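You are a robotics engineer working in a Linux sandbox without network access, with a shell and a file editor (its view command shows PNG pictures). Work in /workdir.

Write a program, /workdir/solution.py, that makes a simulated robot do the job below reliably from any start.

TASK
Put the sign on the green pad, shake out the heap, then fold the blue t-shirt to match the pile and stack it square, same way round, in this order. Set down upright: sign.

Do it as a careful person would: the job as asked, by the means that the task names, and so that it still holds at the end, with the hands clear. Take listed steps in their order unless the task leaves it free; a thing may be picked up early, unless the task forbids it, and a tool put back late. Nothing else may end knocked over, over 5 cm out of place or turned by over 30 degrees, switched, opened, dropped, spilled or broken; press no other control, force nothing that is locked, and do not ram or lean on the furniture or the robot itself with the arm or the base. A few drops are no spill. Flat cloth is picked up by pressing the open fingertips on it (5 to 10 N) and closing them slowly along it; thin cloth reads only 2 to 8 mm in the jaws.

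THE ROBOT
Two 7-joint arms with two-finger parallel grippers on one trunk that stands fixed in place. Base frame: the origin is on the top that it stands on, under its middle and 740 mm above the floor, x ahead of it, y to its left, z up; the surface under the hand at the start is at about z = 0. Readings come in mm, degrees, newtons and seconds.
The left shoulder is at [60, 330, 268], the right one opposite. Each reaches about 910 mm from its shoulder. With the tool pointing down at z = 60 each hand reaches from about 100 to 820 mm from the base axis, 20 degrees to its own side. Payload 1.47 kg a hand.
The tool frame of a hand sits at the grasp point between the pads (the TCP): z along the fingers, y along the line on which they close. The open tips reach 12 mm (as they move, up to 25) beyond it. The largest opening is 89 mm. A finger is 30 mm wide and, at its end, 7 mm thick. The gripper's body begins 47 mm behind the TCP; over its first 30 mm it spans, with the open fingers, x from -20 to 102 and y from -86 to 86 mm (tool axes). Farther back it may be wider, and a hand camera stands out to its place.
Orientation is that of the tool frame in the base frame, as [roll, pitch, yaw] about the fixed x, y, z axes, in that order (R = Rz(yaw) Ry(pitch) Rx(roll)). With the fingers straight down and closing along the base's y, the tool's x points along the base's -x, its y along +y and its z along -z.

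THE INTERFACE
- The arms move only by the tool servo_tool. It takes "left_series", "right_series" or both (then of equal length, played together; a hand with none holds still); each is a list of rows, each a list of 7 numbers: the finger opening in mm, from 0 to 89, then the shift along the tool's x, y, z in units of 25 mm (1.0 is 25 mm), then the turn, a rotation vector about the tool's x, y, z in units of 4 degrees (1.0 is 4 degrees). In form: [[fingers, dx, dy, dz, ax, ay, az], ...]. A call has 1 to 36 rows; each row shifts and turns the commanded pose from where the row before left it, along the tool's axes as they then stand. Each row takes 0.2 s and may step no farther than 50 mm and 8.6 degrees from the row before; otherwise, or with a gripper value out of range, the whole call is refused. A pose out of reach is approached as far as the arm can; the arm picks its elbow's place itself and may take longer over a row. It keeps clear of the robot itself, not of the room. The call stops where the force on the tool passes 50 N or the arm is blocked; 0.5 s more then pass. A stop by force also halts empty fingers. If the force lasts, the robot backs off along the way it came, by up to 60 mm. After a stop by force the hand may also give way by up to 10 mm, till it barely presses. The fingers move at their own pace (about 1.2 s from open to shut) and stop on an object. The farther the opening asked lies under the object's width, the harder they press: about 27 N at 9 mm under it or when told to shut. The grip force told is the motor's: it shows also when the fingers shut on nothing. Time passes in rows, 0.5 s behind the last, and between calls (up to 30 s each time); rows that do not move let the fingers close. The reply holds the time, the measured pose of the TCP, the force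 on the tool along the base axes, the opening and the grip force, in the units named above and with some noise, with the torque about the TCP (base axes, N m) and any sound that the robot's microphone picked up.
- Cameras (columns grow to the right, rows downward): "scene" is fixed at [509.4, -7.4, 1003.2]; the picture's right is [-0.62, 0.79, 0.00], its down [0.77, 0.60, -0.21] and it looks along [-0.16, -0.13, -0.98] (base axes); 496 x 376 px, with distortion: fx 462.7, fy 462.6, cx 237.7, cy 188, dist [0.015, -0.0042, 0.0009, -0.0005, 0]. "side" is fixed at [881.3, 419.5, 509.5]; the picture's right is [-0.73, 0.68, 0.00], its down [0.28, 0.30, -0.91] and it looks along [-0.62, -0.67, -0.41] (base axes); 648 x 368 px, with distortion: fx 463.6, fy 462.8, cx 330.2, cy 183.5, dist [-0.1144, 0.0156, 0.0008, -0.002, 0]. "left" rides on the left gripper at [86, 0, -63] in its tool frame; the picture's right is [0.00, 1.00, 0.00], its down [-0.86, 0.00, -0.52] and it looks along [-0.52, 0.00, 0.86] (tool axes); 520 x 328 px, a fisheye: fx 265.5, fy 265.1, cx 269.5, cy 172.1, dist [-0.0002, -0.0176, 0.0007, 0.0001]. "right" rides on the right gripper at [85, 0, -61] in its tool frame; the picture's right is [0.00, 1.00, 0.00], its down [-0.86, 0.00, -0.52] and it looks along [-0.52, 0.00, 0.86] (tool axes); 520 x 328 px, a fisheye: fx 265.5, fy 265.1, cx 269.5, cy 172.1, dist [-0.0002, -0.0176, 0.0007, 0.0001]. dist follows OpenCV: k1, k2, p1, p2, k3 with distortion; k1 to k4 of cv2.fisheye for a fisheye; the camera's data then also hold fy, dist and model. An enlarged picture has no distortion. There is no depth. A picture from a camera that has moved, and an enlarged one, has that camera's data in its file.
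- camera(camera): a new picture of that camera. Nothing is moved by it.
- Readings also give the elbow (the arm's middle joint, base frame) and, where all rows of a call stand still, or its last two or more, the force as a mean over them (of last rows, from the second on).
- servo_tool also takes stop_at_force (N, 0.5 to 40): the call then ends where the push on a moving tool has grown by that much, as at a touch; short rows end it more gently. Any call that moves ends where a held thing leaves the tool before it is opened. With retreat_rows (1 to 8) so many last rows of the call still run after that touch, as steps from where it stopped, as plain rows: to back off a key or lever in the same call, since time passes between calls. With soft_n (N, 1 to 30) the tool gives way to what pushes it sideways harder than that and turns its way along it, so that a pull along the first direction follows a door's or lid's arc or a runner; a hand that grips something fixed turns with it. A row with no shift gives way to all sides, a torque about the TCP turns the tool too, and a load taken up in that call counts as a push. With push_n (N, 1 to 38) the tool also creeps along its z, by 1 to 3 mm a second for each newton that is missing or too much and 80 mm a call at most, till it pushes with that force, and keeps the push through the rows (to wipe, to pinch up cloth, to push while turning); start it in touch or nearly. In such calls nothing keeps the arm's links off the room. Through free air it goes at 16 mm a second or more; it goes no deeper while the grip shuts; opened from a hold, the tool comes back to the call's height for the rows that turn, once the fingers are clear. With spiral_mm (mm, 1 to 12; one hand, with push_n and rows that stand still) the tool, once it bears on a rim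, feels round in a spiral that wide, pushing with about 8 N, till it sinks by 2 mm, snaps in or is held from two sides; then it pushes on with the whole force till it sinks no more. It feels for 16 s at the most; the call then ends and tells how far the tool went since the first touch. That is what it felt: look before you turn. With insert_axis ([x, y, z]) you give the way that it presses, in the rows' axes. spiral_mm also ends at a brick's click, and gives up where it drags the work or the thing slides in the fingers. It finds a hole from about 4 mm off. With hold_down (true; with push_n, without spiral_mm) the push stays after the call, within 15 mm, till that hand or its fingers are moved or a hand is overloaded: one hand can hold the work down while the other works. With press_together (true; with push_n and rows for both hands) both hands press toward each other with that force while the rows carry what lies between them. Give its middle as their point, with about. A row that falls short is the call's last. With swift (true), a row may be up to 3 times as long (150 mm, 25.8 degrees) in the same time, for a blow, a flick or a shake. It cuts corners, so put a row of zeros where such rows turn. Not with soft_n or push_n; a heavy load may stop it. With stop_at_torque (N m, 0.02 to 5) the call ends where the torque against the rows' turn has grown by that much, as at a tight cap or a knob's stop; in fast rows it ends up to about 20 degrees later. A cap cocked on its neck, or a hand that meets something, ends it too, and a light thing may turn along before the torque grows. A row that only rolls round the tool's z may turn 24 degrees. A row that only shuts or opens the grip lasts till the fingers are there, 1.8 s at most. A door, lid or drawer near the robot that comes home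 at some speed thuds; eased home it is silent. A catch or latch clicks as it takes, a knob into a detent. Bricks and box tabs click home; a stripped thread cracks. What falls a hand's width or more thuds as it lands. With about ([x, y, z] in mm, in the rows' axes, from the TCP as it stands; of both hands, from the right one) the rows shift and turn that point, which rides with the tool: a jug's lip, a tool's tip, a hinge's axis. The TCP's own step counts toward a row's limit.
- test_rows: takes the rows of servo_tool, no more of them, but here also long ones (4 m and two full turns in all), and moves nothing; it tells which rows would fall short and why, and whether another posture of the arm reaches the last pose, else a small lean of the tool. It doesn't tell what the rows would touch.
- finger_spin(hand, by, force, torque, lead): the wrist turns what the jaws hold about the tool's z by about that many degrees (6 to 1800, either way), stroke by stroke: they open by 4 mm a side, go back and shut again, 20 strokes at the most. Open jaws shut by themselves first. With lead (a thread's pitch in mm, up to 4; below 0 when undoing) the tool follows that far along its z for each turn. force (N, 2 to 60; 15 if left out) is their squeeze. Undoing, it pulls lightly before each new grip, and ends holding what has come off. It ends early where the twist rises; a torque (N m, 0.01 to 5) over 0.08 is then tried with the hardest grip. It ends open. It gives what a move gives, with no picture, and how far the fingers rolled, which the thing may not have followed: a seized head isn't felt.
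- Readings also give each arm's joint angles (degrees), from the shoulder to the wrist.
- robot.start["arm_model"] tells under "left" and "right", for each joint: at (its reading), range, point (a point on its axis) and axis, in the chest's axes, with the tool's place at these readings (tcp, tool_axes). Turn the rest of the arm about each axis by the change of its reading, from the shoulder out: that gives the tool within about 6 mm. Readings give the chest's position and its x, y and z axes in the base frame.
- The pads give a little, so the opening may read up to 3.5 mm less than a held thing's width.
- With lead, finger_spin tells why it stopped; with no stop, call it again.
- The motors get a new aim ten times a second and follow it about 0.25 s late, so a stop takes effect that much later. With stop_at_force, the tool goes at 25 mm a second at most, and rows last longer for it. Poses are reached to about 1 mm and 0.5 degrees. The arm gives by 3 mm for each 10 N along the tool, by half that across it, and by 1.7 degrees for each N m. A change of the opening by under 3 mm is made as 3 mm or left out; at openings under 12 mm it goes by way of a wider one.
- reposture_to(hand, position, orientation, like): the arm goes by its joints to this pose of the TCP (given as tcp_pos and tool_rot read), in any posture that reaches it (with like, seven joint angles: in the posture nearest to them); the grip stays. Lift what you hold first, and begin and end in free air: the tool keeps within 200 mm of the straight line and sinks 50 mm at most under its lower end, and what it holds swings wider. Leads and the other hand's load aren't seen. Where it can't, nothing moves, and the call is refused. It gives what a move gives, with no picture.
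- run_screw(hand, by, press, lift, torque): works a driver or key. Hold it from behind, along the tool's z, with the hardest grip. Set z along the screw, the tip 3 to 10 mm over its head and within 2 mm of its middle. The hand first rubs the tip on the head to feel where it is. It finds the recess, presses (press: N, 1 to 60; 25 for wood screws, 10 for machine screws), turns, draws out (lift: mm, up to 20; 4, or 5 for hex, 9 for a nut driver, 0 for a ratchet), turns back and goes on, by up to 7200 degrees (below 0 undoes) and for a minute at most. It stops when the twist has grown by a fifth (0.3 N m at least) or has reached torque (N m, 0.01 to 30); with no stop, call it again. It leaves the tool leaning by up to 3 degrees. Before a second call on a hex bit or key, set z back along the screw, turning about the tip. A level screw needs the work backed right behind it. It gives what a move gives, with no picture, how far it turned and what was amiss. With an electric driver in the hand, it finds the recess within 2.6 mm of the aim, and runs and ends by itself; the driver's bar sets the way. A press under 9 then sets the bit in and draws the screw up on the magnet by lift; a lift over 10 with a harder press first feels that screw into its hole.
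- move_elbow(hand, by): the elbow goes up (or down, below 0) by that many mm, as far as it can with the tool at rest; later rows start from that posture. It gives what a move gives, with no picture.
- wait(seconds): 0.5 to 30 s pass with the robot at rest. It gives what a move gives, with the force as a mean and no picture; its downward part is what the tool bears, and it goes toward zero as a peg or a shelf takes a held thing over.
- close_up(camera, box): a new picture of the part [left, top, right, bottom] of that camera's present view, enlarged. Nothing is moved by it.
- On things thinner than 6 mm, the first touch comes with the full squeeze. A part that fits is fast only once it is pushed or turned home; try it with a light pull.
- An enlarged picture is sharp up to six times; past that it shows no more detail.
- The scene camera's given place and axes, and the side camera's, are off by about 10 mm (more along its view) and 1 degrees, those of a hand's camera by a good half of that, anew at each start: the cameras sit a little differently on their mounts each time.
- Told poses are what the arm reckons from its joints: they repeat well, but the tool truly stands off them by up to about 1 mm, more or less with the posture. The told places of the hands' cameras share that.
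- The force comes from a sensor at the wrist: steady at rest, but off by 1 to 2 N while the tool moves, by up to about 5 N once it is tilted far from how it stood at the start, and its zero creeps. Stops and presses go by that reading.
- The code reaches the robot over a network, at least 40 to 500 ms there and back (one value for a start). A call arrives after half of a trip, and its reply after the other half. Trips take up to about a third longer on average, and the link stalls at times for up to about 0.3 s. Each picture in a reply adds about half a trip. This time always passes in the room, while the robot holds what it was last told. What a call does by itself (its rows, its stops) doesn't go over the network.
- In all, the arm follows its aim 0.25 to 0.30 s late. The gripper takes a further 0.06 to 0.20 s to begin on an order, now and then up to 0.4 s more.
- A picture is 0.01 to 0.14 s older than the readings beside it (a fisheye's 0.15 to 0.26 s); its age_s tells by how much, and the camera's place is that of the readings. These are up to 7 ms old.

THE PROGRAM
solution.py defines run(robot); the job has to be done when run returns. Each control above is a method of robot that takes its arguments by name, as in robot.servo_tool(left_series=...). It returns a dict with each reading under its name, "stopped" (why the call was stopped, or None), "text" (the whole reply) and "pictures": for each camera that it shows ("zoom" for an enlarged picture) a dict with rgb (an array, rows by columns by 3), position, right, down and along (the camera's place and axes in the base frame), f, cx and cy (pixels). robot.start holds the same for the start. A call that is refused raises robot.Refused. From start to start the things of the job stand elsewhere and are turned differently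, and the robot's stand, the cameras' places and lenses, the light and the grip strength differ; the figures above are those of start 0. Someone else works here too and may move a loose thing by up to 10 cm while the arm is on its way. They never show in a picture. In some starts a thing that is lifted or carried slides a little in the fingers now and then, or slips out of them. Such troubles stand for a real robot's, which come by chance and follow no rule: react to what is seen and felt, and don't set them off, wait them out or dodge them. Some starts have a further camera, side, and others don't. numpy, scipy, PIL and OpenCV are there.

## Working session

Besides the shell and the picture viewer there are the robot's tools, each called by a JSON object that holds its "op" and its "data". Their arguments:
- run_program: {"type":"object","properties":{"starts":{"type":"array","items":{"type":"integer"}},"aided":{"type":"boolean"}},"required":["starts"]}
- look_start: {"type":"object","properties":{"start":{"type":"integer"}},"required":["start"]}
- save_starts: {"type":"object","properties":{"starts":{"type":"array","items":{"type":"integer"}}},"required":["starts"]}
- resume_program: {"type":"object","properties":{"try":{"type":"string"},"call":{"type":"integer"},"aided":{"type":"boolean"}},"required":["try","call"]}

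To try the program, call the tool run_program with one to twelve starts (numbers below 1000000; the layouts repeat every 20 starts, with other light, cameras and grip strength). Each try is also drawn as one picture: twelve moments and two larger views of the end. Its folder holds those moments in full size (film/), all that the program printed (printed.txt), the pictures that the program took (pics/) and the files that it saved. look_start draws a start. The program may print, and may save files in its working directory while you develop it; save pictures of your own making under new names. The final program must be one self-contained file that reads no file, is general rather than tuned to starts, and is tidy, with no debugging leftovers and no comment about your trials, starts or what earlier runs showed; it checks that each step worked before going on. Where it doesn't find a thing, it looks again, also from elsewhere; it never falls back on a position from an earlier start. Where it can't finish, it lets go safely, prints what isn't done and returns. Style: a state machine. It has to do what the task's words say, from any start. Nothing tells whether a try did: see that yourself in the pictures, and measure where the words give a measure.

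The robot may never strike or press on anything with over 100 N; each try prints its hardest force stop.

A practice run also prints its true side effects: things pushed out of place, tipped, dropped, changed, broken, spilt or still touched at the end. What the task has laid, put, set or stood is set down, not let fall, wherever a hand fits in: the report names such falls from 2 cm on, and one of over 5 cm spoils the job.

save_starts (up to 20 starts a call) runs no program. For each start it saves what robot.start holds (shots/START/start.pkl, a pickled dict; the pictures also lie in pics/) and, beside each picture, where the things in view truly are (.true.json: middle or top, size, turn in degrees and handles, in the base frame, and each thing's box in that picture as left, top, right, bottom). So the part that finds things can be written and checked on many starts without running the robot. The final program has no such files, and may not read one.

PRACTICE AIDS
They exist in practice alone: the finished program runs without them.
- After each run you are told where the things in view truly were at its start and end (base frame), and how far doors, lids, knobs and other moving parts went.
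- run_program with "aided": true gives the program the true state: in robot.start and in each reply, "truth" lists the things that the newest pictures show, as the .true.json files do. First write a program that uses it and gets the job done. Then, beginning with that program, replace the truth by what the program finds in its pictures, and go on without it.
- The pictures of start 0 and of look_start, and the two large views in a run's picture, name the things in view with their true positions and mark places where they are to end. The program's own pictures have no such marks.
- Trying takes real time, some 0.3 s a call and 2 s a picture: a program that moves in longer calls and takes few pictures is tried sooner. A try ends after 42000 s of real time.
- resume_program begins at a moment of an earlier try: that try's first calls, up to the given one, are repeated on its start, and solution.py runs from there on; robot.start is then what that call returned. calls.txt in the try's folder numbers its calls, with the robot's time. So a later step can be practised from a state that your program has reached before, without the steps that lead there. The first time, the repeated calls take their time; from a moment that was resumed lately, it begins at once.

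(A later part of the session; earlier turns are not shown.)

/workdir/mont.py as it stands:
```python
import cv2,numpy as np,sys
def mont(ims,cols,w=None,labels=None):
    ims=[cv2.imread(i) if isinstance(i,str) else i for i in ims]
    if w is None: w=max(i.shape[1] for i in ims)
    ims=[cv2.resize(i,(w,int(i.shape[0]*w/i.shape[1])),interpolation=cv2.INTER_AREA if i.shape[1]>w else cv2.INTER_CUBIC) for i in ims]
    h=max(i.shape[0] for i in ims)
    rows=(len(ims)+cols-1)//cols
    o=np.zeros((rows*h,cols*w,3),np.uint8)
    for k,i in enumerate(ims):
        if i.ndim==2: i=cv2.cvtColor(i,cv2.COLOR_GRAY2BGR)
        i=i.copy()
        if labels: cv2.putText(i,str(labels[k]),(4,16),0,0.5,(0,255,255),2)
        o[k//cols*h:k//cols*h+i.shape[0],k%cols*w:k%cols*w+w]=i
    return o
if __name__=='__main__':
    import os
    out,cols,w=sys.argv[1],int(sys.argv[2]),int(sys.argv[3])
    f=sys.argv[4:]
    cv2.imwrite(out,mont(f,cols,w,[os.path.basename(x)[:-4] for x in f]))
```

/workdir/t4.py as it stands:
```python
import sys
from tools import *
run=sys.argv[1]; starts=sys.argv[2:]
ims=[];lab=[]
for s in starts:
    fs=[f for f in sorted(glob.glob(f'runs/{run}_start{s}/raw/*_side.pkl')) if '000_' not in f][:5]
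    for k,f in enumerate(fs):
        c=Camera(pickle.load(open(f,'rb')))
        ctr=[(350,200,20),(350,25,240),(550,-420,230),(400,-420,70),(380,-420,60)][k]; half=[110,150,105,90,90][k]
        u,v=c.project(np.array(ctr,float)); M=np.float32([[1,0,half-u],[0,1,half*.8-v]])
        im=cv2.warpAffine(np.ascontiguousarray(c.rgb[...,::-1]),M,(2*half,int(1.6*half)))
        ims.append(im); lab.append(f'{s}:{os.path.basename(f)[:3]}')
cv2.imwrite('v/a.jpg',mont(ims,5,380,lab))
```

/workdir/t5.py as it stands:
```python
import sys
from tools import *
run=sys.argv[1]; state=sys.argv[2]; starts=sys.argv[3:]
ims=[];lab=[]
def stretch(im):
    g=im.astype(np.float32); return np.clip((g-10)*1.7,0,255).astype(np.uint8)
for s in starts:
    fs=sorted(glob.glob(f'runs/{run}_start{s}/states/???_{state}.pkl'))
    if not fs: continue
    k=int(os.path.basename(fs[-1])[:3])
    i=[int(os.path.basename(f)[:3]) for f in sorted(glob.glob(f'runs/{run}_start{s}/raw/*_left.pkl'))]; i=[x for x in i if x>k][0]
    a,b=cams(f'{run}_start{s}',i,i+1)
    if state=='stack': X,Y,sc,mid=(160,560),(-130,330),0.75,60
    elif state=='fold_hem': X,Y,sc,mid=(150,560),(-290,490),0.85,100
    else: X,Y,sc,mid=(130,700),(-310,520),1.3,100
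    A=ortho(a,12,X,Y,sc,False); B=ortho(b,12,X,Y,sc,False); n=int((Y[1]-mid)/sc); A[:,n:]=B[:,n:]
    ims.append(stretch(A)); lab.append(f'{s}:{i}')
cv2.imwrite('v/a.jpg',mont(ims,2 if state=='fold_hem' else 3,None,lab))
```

View /workdir/start0/pics/000_scene.png

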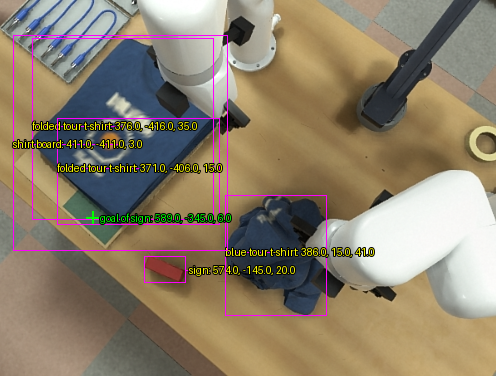

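```bash
cd /workdir; python3 t5.py 016 stack 8 12 7 16 11; cp v/a.jpg v/b.jpg; python3 t4.py 016 8 12 16; grep -h "packet\|edges\|collar\|stack " runs/016_start{8,12,7,16,11}/log.txt | grep -v "#" | head -50; cat tools.py
```

```text
packet [349. 116.] [668. 274.] 88.0 16
collar [354. 248.]
== stack 1
packet [353.  99.] [357. 283.] 88.1 6
edges [array([154., 122.]), array([ 154., -122.])]
== check_stack 1
stack [-14.  -3.] [366. 290.] -0.7 7
== check_stack 2
stack [-37.  -3.] [411. 280.] -0.6 22
packet [344. 117.] [681. 270.] 87.8 17
collar [349. 251.]
== stack 1
packet [354. 120.] [358. 284.] 88.9 4
edges [array([152., 122.]), array([ 156., -122.])]
== check_stack 1
stack [-13.   0.] [365. 284.] -2.2 9
== check_stack 2
stack [-50.  -2.] [431. 263.] -2.1 33
packet [349. 107.] [675. 278.] 88.9 14
collar [352. 234.]
== stack 1
packet [358. 103.] [359. 284.] 91.4 3
edges [array([156., 122.]), array([ 154., -122.])]
== check_stack 1
stack [-2. -4.] [345. 288.] -1.4 5
== check_stack 2
stack [-23.  -1.] [385. 283.] 2.1 9
packet [344. 104.] [672. 267.] 86.3 23
collar [351. 221.]
== stack 1
packet [364.  90.] [367. 297.] 82.8 8
edges [array([149., 129.]), array([ 159., -129.])]
== check_stack 1
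stack [-28.  13.] [386. 296.] 9.3 39
== check_stack 2
stack [-51.  -4.] [427. 240.] 11.4 74
packet [353. 109.] [677. 285.] 89.7 9
collar [353. 244.]
== stack 1
packet [358. 116.] [349. 286.] 93.6 5
edges [array([151., 117.]), array([ 150., -117.])]
== check_stack 1
stack [-9.  6.] [357. 285.] -0.2 18
== check_stack 2
stack [-42.   4.] [425. 273.] -5.5 19
import pickle,glob,os,sys,cv2,json,time,numpy as np
exec(open('/workdir/src/base.py').read()); exec(open('/workdir/src/see.py').read())
from mont import mont
def cam(f,fix=np.zeros(6)):
    c=Camera(pickle.load(open(f,'rb')),fix); c.table=table_tone(c,table_tone(c)); return c
def ortho(c,z=0,x=(-200,800),y=(-700,800),s=1.5,grid=True):
    xs=np.arange(x[1],x[0],-s); ys=np.arange(y[1],y[0],-s)
    X,Y=np.meshgrid(xs,ys,indexing='ij')
    uv=c.project(np.stack([X,Y,np.full_like(X,z)],-1)).astype(np.float32)
    im=cv2.remap(np.ascontiguousarray(c.rgb[...,::-1]),uv[...,0],uv[...,1],cv2.INTER_CUBIC)
    if grid:
        for gx in range(int(np.ceil(x[0]/100))*100,x[1],100):
            for gy in range(int(np.ceil(y[0]/100))*100,y[1],100):
                p=(int((y[1]-gy)/s),int((x[1]-gx)/s)); cv2.circle(im,p,2,(0,255,255) if gx and gy else (0,0,255),-1)
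    return im
def sheet(run,pat,out='v/a.jpg',cols=3,w=600):
    fs=[f for f in sorted(glob.glob(f'/workdir/runs/{run}/raw/*.pkl')) if any(p in os.path.basename(f) for p in pat) and '000_' not in f]
    cv2.imwrite(out,mont([np.ascontiguousarray(pickle.load(open(f,'rb'))['rgb'][...,::-1]) for f in fs],cols,w,[os.path.basename(f)[:-4] for f in fs]))
def draw(view,cloth=None,lie=None,pts=(),crop=(60,760,-620,560),s=1.0):
    u,w,br=np.moveaxis(view.tone+vec(-.6,-.19,5.0),-1,0); r=br-(u+w)/3
    im=np.clip(np.exp(np.stack([r+u,r+w,r],-1))-4,0,255).astype(np.uint8)
    im=np.ascontiguousarray(cv2.resize(im,None,fx=s,fy=s,interpolation=cv2.INTER_CUBIC))
    P=lambda p:tuple(np.rint((cell(p)[::-1]+.5)*s-.5).astype(int).tolist())
    if cloth is not None:
        for p,f in zip(cloth.outline,cloth.free): cv2.circle(im,P(p),1 if s>1.4 else 0,(255,255,255) if f else (255,0,255),-1)
    if lie is not None:
        for p,m in zip(lie.place(MODEL),lie.met): cv2.circle(im,P(p),1,(0,255,0) if m else (0,0,255),-1)
    for k,p in enumerate(pts): cv2.circle(im,P(p),4,(0,255,255) if k==0 else (255,255,0),1)
    a=P((crop[0],crop[2])); b=P((crop[1],crop[3]))
    return np.ascontiguousarray(im[a[1]:b[1],a[0]:b[0]][::-1,::-1])
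def fixes(run):
    return pickle.load(open(sorted(glob.glob(f'/workdir/runs/{run}/states/*'))[-1],'rb'))
def cams(run,*idx):
    s=fixes(run); out=[]
    for i in idx:
        f=glob.glob(f'/workdir/runs/{run}/raw/{i:03d}_*.pkl')[0]; h=f[:-4].split('_')[-1]
        c=Camera(pickle.load(open(f,'rb')),s['fix'].get(h,np.zeros(6))); c.table=table_tone(c,s['table'].get(h)); out.append(c)
    return out
def cloth_of(run,*idx,z=4):
    s=fixes(run)['job']; cs=cams(run,*idx); view=TopView(cs,z); on=GRID[...,0]<s['far_edge']; view.bare&=on
    m=blobs(view.blue&on&~Box(*s['pile'][1:]).region(25),5000)[0]
    return cs,view,Cloth(view,m)
```

View /workdir/v/b.jpg

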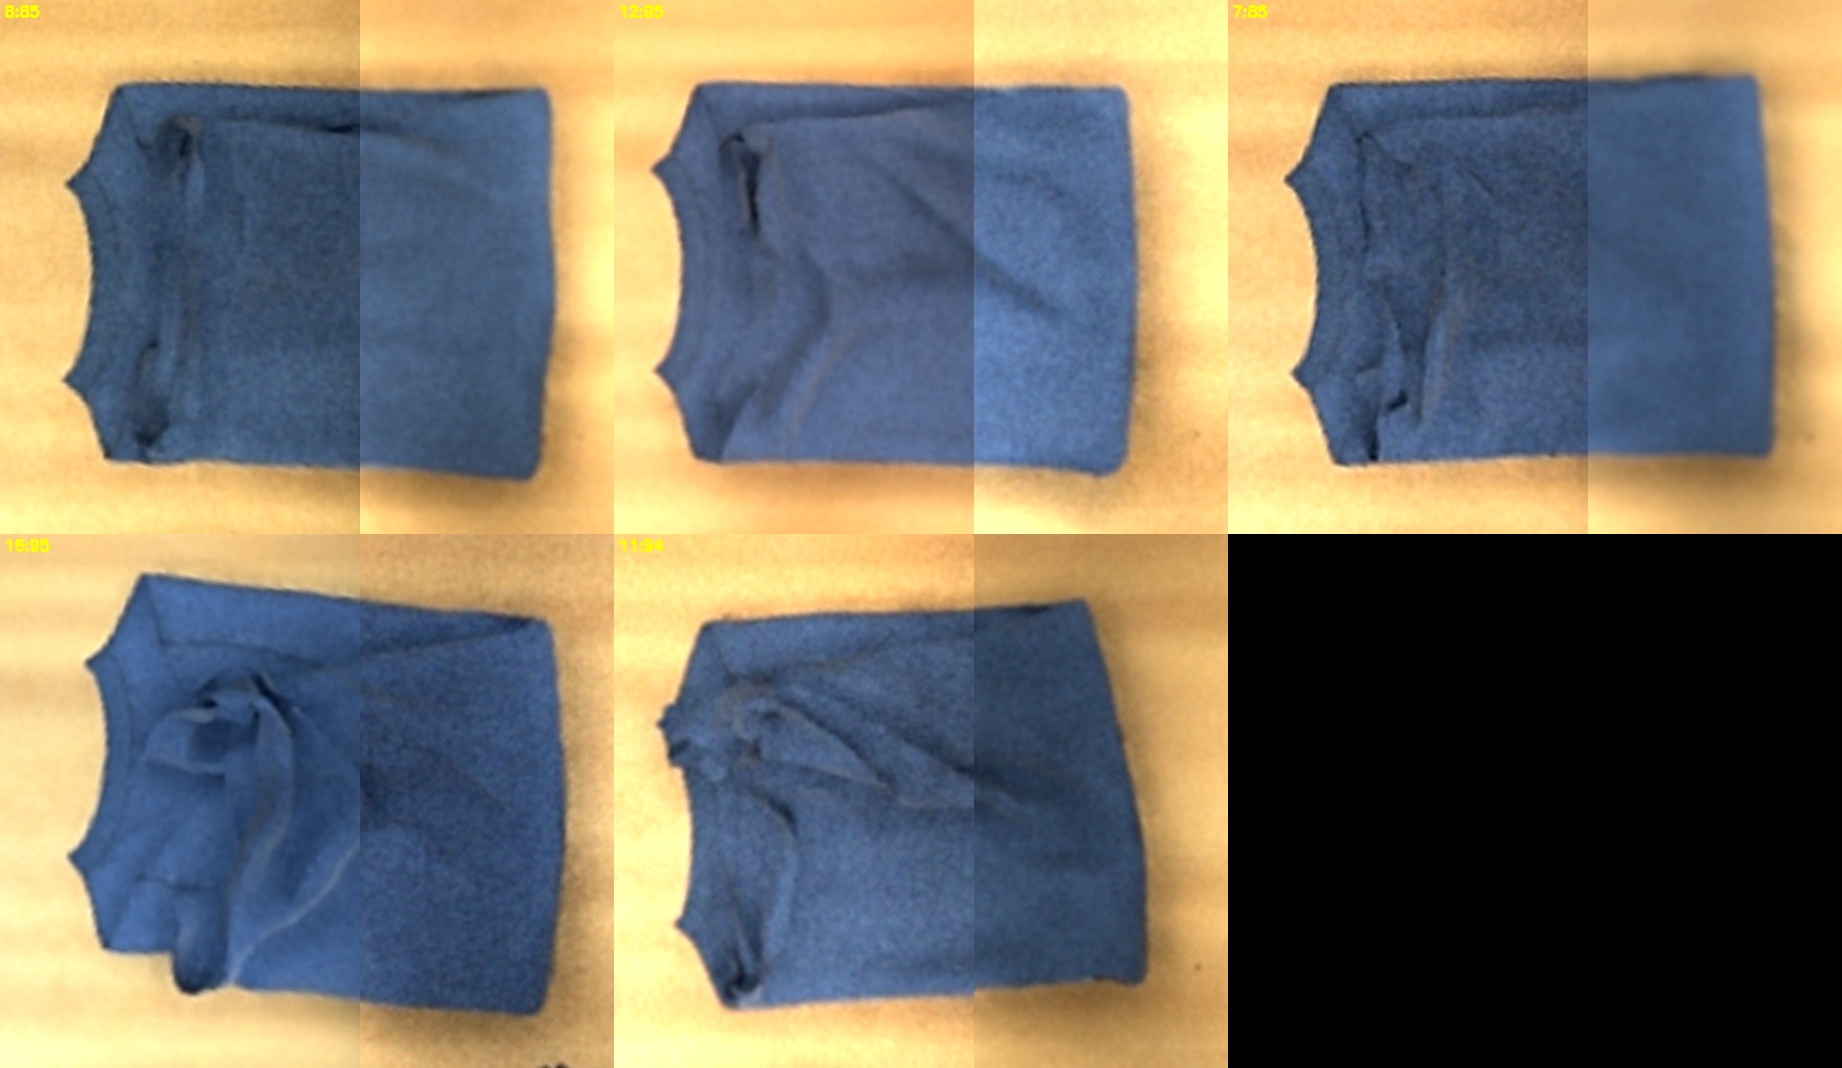

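View /workdir/v/a.jpg

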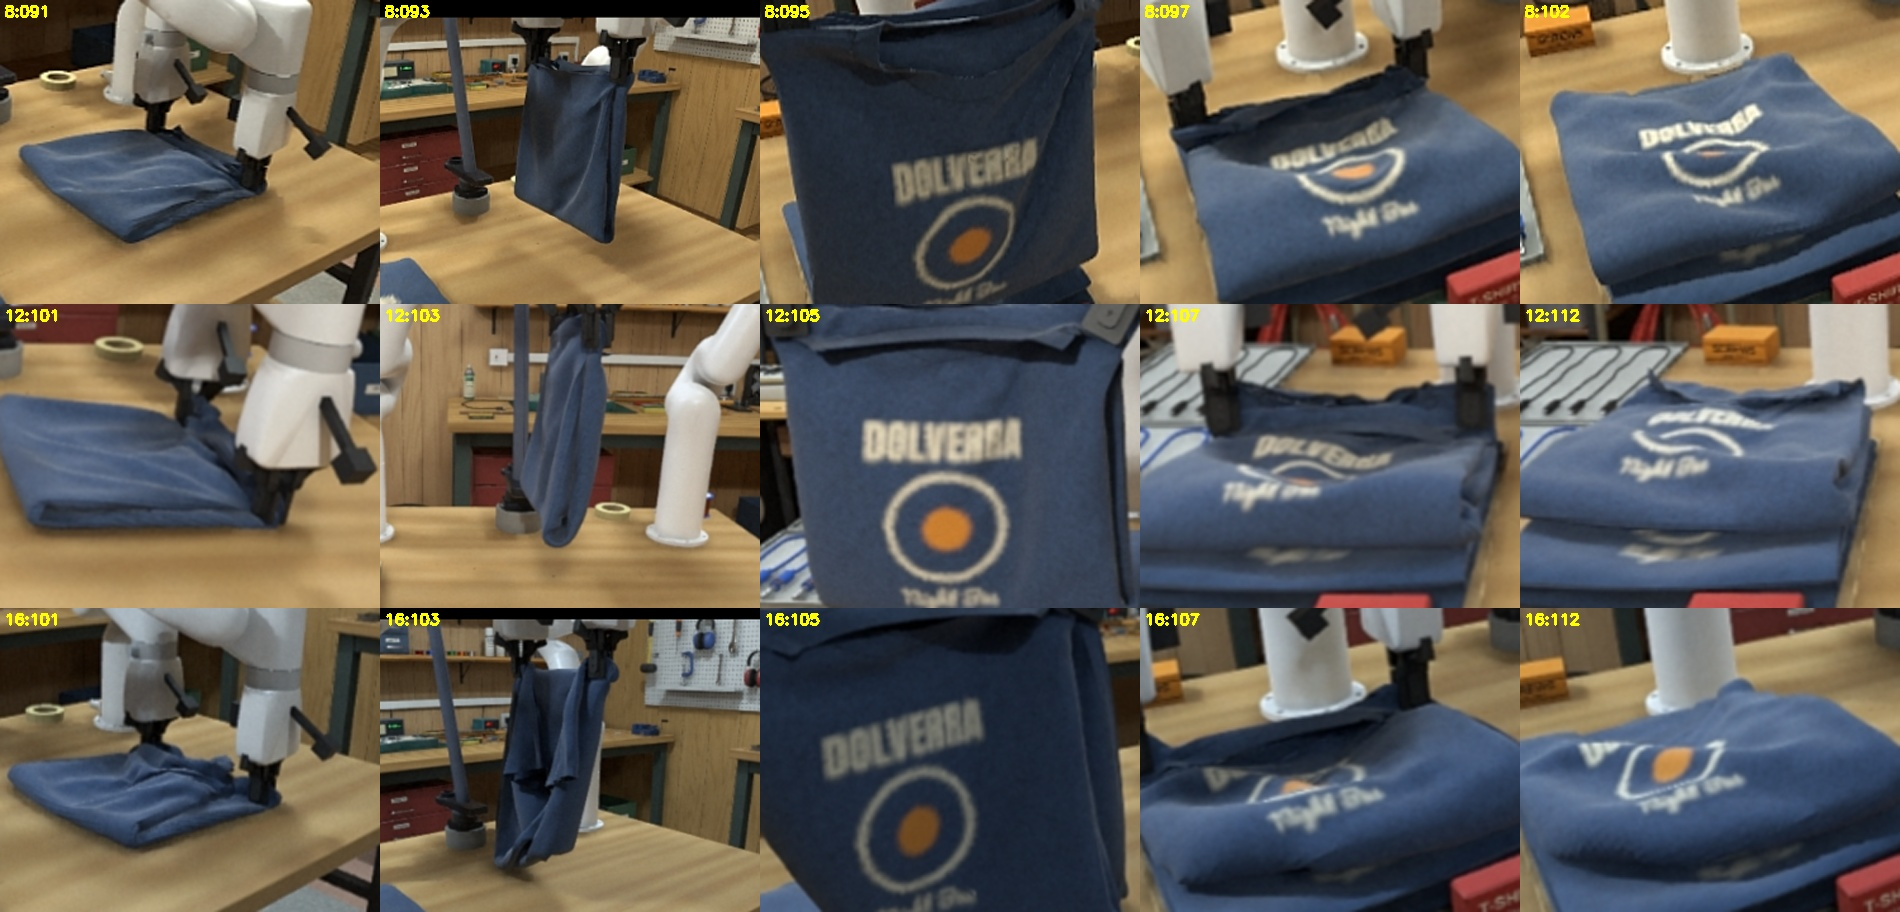

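```bash
cd /workdir; grep -A3 "== check_stack 1" runs/016_start8/log.txt | cut -c1-600; grep "      {" runs/016_start{8,12,7}/log.txt | cut -c1-500; python3 - <<'E'
import json,glob
for s in range(20):
    tr={}
    for f in glob.glob(f'shots/{s}/pics/*.true.json'):
        for t in json.load(open(f))['things']: tr.setdefault(t['name'],t)
    print(s,[(n,t.get('centre',t.get('top')),t.get('size')) for n,t in tr.items() if not any(k in n for k in('sign','pad','shirt'))])
E
python3 - <<'E'
import pickle
S=pickle.load(open('/workdir/shots/0/start.pkl','rb')); print(S['arm_model']['right'])
E
```

```text
== check_stack 1
 #99 look_from real 5987 t=214.2  | l [329, 198, 398, -20, 0, 0] F[0.1, -0.3, 0.2] w40.0 | r [370, -412, 496, -15, 18, -5] F[0.1, 0.1, 0.1] w40.4
   #100 truth [[266, -422, 52], [242, -343, 56], [406, -415, 53], [319, -468, 54]] neck [211, -401, 47] top 94.0 open 0.27
      {'name': 'blue tour t-shirt', 'centre': [382.0, -414.0, 61.0], 'corners': [[236.0, -273.0, 58.0], [203.0, -548.0, 65.0], [515.0, -563.0, 66.0], [529.0, -272.0, 70.0]], 'top_z': 94.0, 'lies_open': 0.27}
runs/016_start8/log.txt:      {'name': 'blue tour t-shirt', 'centre': [382.0, -414.0, 61.0], 'corners': [[236.0, -273.0, 58.0], [203.0, -548.0, 65.0], [515.0, -563.0, 66.0], [529.0, -272.0, 70.0]], 'top_z': 94.0, 'lies_open': 0.27}
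runs/016_start8/log.txt:      {'name': 'blue tour t-shirt', 'centre': [382.0, -414.0, 61.0], 'corners': [[236.0, -273.0, 58.0], [203.0, -548.0, 65.0], [515.0, -563.0, 66.0], [529.0, -272.0, 70.0]], 'top_z': 94.0, 'lies_open': 0.27}
runs/016_start8/log.txt:      {'name': 'blue tour t-shirt', 'centre': [382.0, -414.0, 61.0], 'corners': [[236.0, -273.0, 58.0], [203.0, -548.0, 65.0], [515.0, -563.0, 66.0], [529.0, -272.0, 70.0]], 'top_z': 94.0, 'lies_open': 0.27}
runs/016_start8/log.txt:      {'name': 'blue tour t-shirt', 'centre': [279.0, -415.0, 54.0], 'corners': [[147.0, -553.0, 36.0], [401.0, -571.0, 55.0], [425.0, -275.0, 69.0], [158.0, -278.0, 32.0]], 'top_z': 90.0, 'lies_open': 0.24}
runs/016_start8/log.txt:      {'name': 'blue tour t-shirt', 'centre': [279.0, -415.0, 54.0], 'corners': [[147.0, -553.0, 36.0], [401.0, -571.0, 55.0], [425.0, -275.0, 69.0], [158.0, -278.0, 32.0]], 'top_z': 90.0, 'lies_open': 0.24}
runs/016_start8/log.txt:      {'name': 'blue tour t-shirt', 'centre': [279.0, -415.0, 54.0], 'corners': [[147.0, -553.0, 36.0], [401.0, -571.0, 55.0], [425.0, -275.0, 69.0], [158.0, -278.0, 32.0]], 'top_z': 90.0, 'lies_open': 0.24}
runs/016_start12/log.txt:      {'name': 'blue tour t-shirt', 'centre': [362.0, -418.0, 60.0], 'corners': [[202.0, -289.0, 40.0], [206.0, -528.0, 75.0], [494.0, -557.0, 67.0], [497.0, -269.0, 57.0]], 'top_z': 95.0, 'lies_open': 0.24}
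runs/016_start12/log.txt:      {'name': 'blue tour t-shirt', 'centre': [362.0, -418.0, 60.0], 'corners': [[202.0, -289.0, 40.0], [206.0, -528.0, 75.0], [494.0, -557.0, 67.0], [497.0, -269.0, 57.0]], 'top_z': 95.0, 'lies_open': 0.24}
runs/016_start12/log.txt:      {'name': 'blue tour t-shirt', 'centre': [362.0, -418.0, 60.0], 'corners': [[202.0, -289.0, 40.0], [206.0, -528.0, 75.0], [494.0, -557.0, 67.0], [497.0, -269.0, 57.0]], 'top_z': 95.0, 'lies_open': 0.24}
runs/016_start12/log.txt:      {'name': 'blue tour t-shirt', 'centre': [248.0, -426.0, 51.0], 'corners': [[130.0, -546.0, 35.0], [364.0, -572.0, 59.0], [388.0, -285.0, 62.0], [133.0, -292.0, 1.0]], 'top_z': 89.0, 'lies_open': 0.22}
runs/016_start12/log.txt:      {'name': 'blue tour t-shirt', 'centre': [248.0, -426.0, 51.0], 'corners': [[130.0, -546.0, 35.0], [364.0, -572.0, 59.0], [388.0, -285.0, 62.0], [133.0, -292.0, 1.0]], 'top_z': 89.0, 'lies_open': 0.22}
runs/016_start12/log.txt:      {'name': 'blue tour t-shirt', 'centre': [248.0, -426.0, 51.0], 'corners': [[130.0, -546.0, 35.0], [364.0, -572.0, 59.0], [388.0, -285.0, 62.0], [133.0, -292.0, 1.0]], 'top_z': 89.0, 'lies_open': 0.22}
runs/016_start7/log.txt:      {'name': 'blue tour t-shirt', 'centre': [400.0, -422.0, 64.0], 'corners': [[245.0, -532.0, 76.0], [516.0, -563.0, 61.0], [536.0, -281.0, 57.0], [248.0, -281.0, 60.0]], 'top_z': 97.0, 'lies_open': 0.24}
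runs/016_start7/log.txt:      {'name': 'blue tour t-shirt', 'centre': [400.0, -422.0, 64.0], 'corners': [[245.0, -532.0, 76.0], [516.0, -563.0, 61.0], [536.0, -281.0, 57.0], [248.0, -281.0, 60.0]], 'top_z': 97.0, 'lies_open': 0.24}
runs/016_start7/log.txt:      {'name': 'blue tour t-shirt', 'centre': [400.0, -422.0, 64.0], 'corners': [[245.0, -532.0, 76.0], [516.0, -563.0, 61.0], [536.0, -281.0, 57.0], [248.0, -281.0, 60.0]], 'top_z': 97.0, 'lies_open': 0.24}
runs/016_start7/log.txt:      {'name': 'blue tour t-shirt', 'centre': [308.0, -421.0, 60.0], 'corners': [[158.0, -302.0, 16.0], [157.0, -537.0, 1.0], [444.0, -558.0, 57.0], [436.0, -273.0, 68.0]], 'top_z': 94.0, 'lies_open': 0.24}
runs/016_start7/log.txt:      {'name': 'blue tour t-shirt', 'centre': [308.0, -421.0, 60.0], 'corners': [[158.0, -302.0, 16.0], [157.0, -537.0, 1.0], [444.0, -558.0, 57.0], [436.0, -273.0, 68.0]], 'top_z': 94.0, 'lies_open': 0.24}
runs/016_start7/log.txt:      {'name': 'blue tour t-shirt', 'centre': [308.0, -421.0, 60.0], 'corners': [[158.0, -302.0, 16.0], [157.0, -537.0, 1.0], [444.0, -558.0, 57.0], [436.0, -273.0, 68.0]], 'top_z': 94.0, 'lies_open': 0.24}
0 []
1 []
2 []
3 []
4 [('patch plug', [352.0, -616.0, 11.0], [13.0, 13.0, 74.0]), ('patch lead', [253.0, -637.0, 7.0], None)]
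5 [('patch lead', [253.0, -637.0, 7.0], None), ('patch plug', [352.0, -656.0, 11.0], [13.0, 13.0, 74.0]), ('patch lead tray', [288.0, -708.0, 5.0], [224.0, 215.0, 10.0]), ('power plug', [133.0, -656.0, 9.0], [11.0, 11.0, 46.0])]
6 []
7 [('patch plug', [352.0, -616.0, 11.0], [13.0, 13.0, 74.0])]
8 [('patch plug', [352.0, -616.0, 11.0], [13.0, 13.0, 74.0]), ('patch lead', [253.0, -636.0, 7.0], None)]
9 []
10 []
11 []
12 []
13 []
14 []
15 [('patch plug', [352.0, -616.0, 11.0], [13.0, 13.0, 74.0])]
16 []
17 []
18 []
19 []
{'at': [61.63, -40.25, -24.63, 126.36, -15.59, 91.06, -137.95], 'range': [[-175.0, 175.0], [-116.0, 118.0], [-175.0, 175.0], [-3.0, 181.0], [-175.0, 175.0], [-95.0, 178.0], [-175.0, 175.0]], 'point': [[60.0, -330.0, 0.0], [60.0, -330.0, 0.0], [-29.9, -496.6, 223.7], [6.6, -474.9, 254.5], [273.9, -262.2, 336.1], [273.9, -262.2, 336.1], [330.4, -211.2, 239.2]], 'axis': [[0.0, 0.0, 1.0], [-0.8799, 0.4751, 0.0], [-0.307, -0.5685, 0.7633], [-0.6487, 0.7118, 0.2693], [0.7428, 0.6692, 0.0203], [-0.6694, 0.7429, 0.0006], [0.0009, 0.0017, -1.0]], 'slides': [False, False, False, False, False, False, False], 'tcp': [330.6, -210.9, 89.4], 'tool_axes': [[-1.0, 0.0005, -0.0009], [0.0005, 1.0, 0.0017], [0.0009, 0.0017, -1.0]]}
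```

```bash
cd /workdir; python3 - <<'E'
import glob,cv2,numpy as np
from mont import mont
ims=[cv2.imread(f'shots/{s}/pics/000_scene.png') for s in range(20)]
cv2.imwrite('v/a.jpg',mont(ims,5,380,[str(s) for s in range(20)]))
E
```

```text
(no output)
```

View /workdir/v/a.jpg

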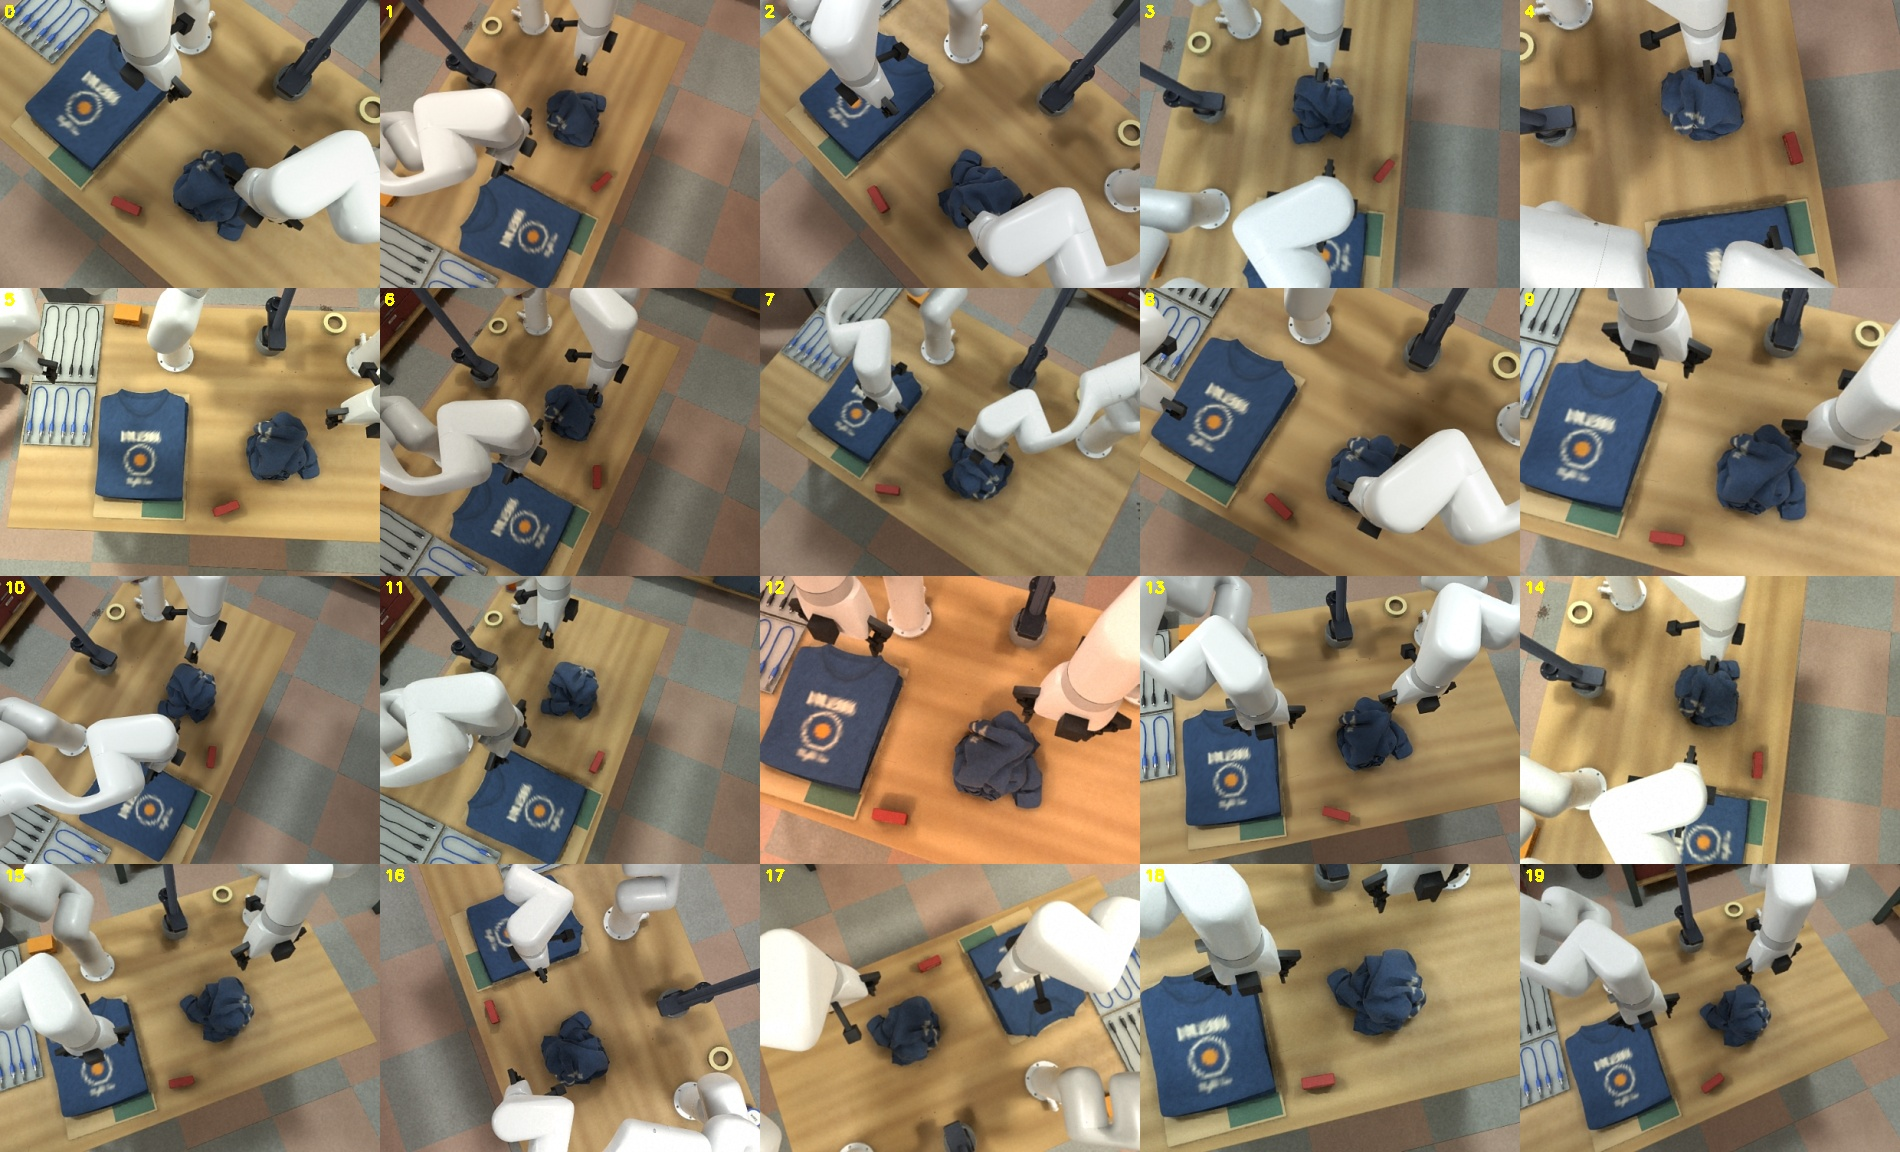

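```bash
cd /workdir; for f in runs/016_start*/log.txt runs/012_start*/log.txt; do echo $f; grep -E "^==|cloth area|^span|^near|^grabs|^end|^tip" $f | grep -v "survey\|sign" | cut -c1-170 | awk '/^==/{s=$2;next}{print "  " s ": " $0}' | grep -v "take_end:    #\|fold_hem\|stack" ; done | sed 's/array//g' | head -90
```

```text
runs/016_start11/log.txt
  study:    #47 cloth area 36056 ink 0 lie [ 367. -264.] turn 128.6 score 311 stray 0 up False neck 0.00 hem 0.00 seam 0.00 cov 0.005
  take_tip: tip [312. -67.] 56 twist 56 -80
  take_end: end [336. -51.] 89
  spread: span 771
  take_shoulder:    #62 cloth area 167960 ink 9492 lie [399. 369.] turn 39.9 score 1021 stray 2676 up True neck 1.00 hem 0.00 seam 1.00 cov 0.614
  lay_flat: span 603
  study:    #71 cloth area 297000 ink 12472 lie [385. 446.] turn 2.5 score 1597 stray 20 up True neck 1.00 hem 1.00 seam 0.33 cov 1.000
  turn_over: grabs {'left': (([542., 390.]), ([154., -62.]), -88), 'right': (([ 562., -202.]), ([ 148., -655.]), 92)}
  fold_side:    #79 cloth area 267852 ink 0 lie [329. 445.] turn 3.0 score 1227 stray 0 up False neck 1.00 hem 0.94 seam 0.17 cov 1.000
  fold_side: near [-142.0, -139.0, -139.0, -137.0, -140.0, -138.0, -140.0, -145.0, -147.0, -151.0, -156.0, -162.0, -166.0]
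  fold_side: grabs {'left': (([628., 329.]), ([ 293., -132.])), 'right': (([ 575., -205.]), ([ 212., -662.]))} [132. 161.] [152. 123.]
runs/016_start12/log.txt
  study:    #48 cloth area 37740 ink 1024 lie [396. 316.] turn -52.2 score 300 stray 0 up False neck 0.00 hem 0.00 seam 0.00 cov 0.007
  take_tip: tip [447. 127.] -120 twist -120 -80
  take_end: end [371. -67.] 76
  spread: span 775
  take_shoulder:    #63 cloth area 171820 ink 9804 lie [398. 379.] turn 40.7 score 1074 stray 2176 up True neck 1.00 hem 0.00 seam 1.00 cov 0.621
  lay_flat: span 615
  study:    #72 cloth area 295372 ink 12452 lie [392. 459.] turn 0.1 score 1376 stray 0 up True neck 1.00 hem 1.00 seam 0.56 cov 1.000
  turn_over: grabs {'left': (([544., 405.]), ([151., -54.]), -90), 'right': (([ 542., -198.]), ([ 149., -657.]), 90)}
  fold_side:    #80 cloth area 270500 ink 0 lie [329. 454.] turn 2.5 score 1147 stray 28 up False neck 1.00 hem 0.92 seam 0.11 cov 1.000
  fold_side: near [-138.0, -138.0, -138.0, -140.0, -140.0, -142.0, -146.0, -148.0, -151.0, -154.0, -156.0, -160.0, -162.0]
  fold_side: grabs {'left': (([633., 333.]), ([ 298., -134.])), 'right': (([ 583., -198.]), ([ 224., -663.]))} [133. 162.] [151. 122.]
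runs/016_start16/log.txt
  study:    #48 cloth area 36228 ink 0 lie [ 365. -262.] turn 128.4 score 314 stray 0 up False neck 0.00 hem 0.00 seam 0.00 cov 0.005
  take_tip: tip [313. -65.] 61 twist 61 -80
  take_end: end [ 426. -104.] 93
  spread: span 793
  take_shoulder:    #63 cloth area 170624 ink 8876 lie [397. 386.] turn 41.2 score 1051 stray 2364 up True neck 1.00 hem 0.00 seam 1.00 cov 0.626
  lay_flat: span 619
  study:    #72 cloth area 298400 ink 11536 lie [395. 463.] turn 2.0 score 1448 stray 8 up True neck 1.00 hem 1.00 seam 0.44 cov 1.000
  turn_over: grabs {'left': (([547., 406.]), ([150., -62.]), -88), 'right': (([ 565., -186.]), ([ 148., -655.]), 92)}
  fold_side:    #80 cloth area 265316 ink 0 lie [336. 436.] turn 1.6 score 1209 stray 0 up False neck 1.00 hem 0.92 seam 0.11 cov 1.000
  fold_side: near [-139.0, -136.0, -136.0, -135.0, -134.0, -138.0, -141.0, -142.0, -145.0, -149.0, -156.0, -157.0, -159.0]
  fold_side: grabs {'left': (([632., 317.]), ([ 292., -128.])), 'right': (([ 571., -212.]), ([ 216., -655.]))} [130. 158.] [154. 126.]
runs/016_start4/log.txt
  study:    #38 cloth area 37784 ink 1096 lie [391. 317.] turn -51.1 score 289 stray 0 up False neck 0.00 hem 0.00 seam 0.00 cov 0.008
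  take_tip: tip [445. 126.] -118 twist -118 -80
  take_end: end [419.  -3.] 87
  spread: span 718
  take_shoulder:    #53 cloth area 132460 ink 7492 lie [448. 301.] turn 40.7 score 732 stray 4068 up True neck 1.00 hem 0.00 seam 1.00 cov 0.508
  lay_flat: span 541
  study:    #62 cloth area 257328 ink 11712 lie [387. 407.] turn 3.5 score 782 stray 0 up True neck 1.00 hem 0.14 seam 0.50 cov 0.993
  turn_over: grabs {'left': (([546., 353.]), ([156., -64.]), -86), 'right': (([ 566., -224.]), ([ 140., -641.]), 94)}
  fold_side:    #70 cloth area 281804 ink 0 lie [350. 452.] turn 7.4 score 1056 stray 0 up False neck 0.97 hem 1.00 seam 0.17 cov 1.000
  fold_side: near [-151.0, -157.0, -160.0, -162.0, -166.0, -170.0, -176.0, -183.0, -191.0, -199.0]
runs/016_start7/log.txt
  study:    #38 cloth area 36364 ink 0 lie [ 366. -264.] turn 128.5 score 319 stray 0 up False neck 0.00 hem 0.00 seam 0.00 cov 0.004
  take_tip: tip [314. -67.] 61 twist 61 -80
  take_end: end [339. -70.] 61
  spread: span 777
  take_shoulder:    #53 cloth area 170212 ink 9104 lie [393. 378.] turn 41.9 score 1115 stray 2072 up True neck 1.00 hem 0.00 seam 1.00 cov 0.606
  lay_flat: span 606
  study:    #62 cloth area 291536 ink 11572 lie [402. 464.] turn -1.4 score 1409 stray 0 up True neck 1.00 hem 1.00 seam 0.61 cov 1.000
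  turn_over: grabs {'left': (([549., 404.]), ([148., -57.]), -91), 'right': (([ 533., -194.]), ([ 148., -655.]), 89)}
  fold_side:    #70 cloth area 265748 ink 0 lie [331. 444.] turn 1.9 score 1224 stray 0 up False neck 1.00 hem 0.92 seam 0.11 cov 1.000
  fold_side: near [-143.0, -138.0, -136.0, -135.0, -137.0, -138.0, -140.0, -139.0, -143.0, -144.0, -148.0, -153.0, -158.0]
  fold_side: grabs {'left': (([631., 320.]), ([ 295., -134.])), 'right': (([ 576., -209.]), ([ 223., -660.]))} [133. 152.] [151. 132.]
runs/016_start8/log.txt
  study:    #38 cloth area 37588 ink 1104 lie [391. 317.] turn -51.5 score 291 stray 0 up False neck 0.00 hem 0.00 seam 0.00 cov 0.007
  take_tip: tip [444. 125.] -121 twist -121 -80
  take_end: end [338. -54.] 90
  spread: span 761
  take_shoulder:    #53 cloth area 172024 ink 9416 lie [382. 376.] turn 42.2 score 831 stray 1320 up True neck 0.44 hem 0.00 seam 1.00 cov 0.639
  lay_flat: span 618
  study:    #62 cloth area 297316 ink 11728 lie [388. 476.] turn 2.5 score 1560 stray 0 up True neck 1.00 hem 1.00 seam 0.39 cov 1.000
  turn_over: grabs {'left': (([546., 420.]), ([155., -63.]), -88), 'right': (([ 562., -173.]), ([ 145., -656.]), 92)}
  fold_side:    #70 cloth area 262724 ink 0 lie [329. 449.] turn 2.5 score 1287 stray 0 up False neck 1.00 hem 0.92 seam 0.11 cov 1.000
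  fold_side: near [-140.0, -133.0, -133.0, -133.0, -135.0, -135.0, -139.0, -142.0, -145.0, -149.0, -153.0, -159.0, -161.0]
  fold_side: grabs {'left': (([628., 326.]), ([ 294., -136.])), 'right': (([ 572., -196.]), ([ 215., -655.]))} [128. 159.] [155. 125.]
runs/012_start0/log.txt
  study:    #38 cloth area 37252 ink 1148 lie [391. 314.] turn -51.4 score 294 stray 0 up False neck 0.00 hem 0.00 seam 0.00 cov 0.008
  take_tip: tip [447. 121.] -128 twist -128 -80
  take_end: end [400.  48.] 88
  spread: span 733
  take_shoulder:    #56 cloth area 180248 ink 10156 lie [345. 370.] turn 43.1 score 828 stray 0 up True neck 0.35 hem 0.00 seam 1.00 cov 0.661
  lay_flat: span 620
  study:    #67 cloth area 286692 ink 12904 lie [415. 478.] turn -2.5 score 1323 stray 24 up True neck 0.91 hem 0.94 seam 0.67 cov 1.000
  turn_over: grabs {'left': (([550., 413.]), ([138., -59.]), -93), 'right': (([ 534., -182.]), ([ 148., -654.]), 87)}
  fold_side:    #76 cloth area 263464 ink 0 lie [333. 450.] turn 1.2 score 1194 stray 4 up False neck 1.00 hem 0.90 seam 0.06 cov 1.000
  fold_side: near [135. 132. 131. 134. 133. 135. 136. 137. 138. 139. 142. 145. 148. 150.
  fold_side: grabs {'left': (([635., 326.]), ([ 299., -130.])), 'right': (([ 559., -203.]), ([ 212., -658.]))}
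runs/012_start1/log.txt
  study:    #49 cloth area 37700 ink 1004 lie [394. 317.] turn -52.0 score 285 stray 0 up False neck 0.00 hem 0.00 seam 0.00 cov 0.008
  take_tip: tip [444. 125.] -119 twist -119 -80
  take_end: end [427.  64.] 79
  spread: span 720
  take_shoulder:    #67 cloth area 135060 ink 6808 lie [415. 348.] turn 36.0 score 69 stray 4876 up True neck 0.00 hem 0.00 seam 0.00 cov 0.555
  study:    #71 cloth area 152428 ink 6504 lie [440. 308.] turn 42.2 score 789 stray 5040 up True neck 1.00 hem 0.00 seam 1.00 cov 0.544
```

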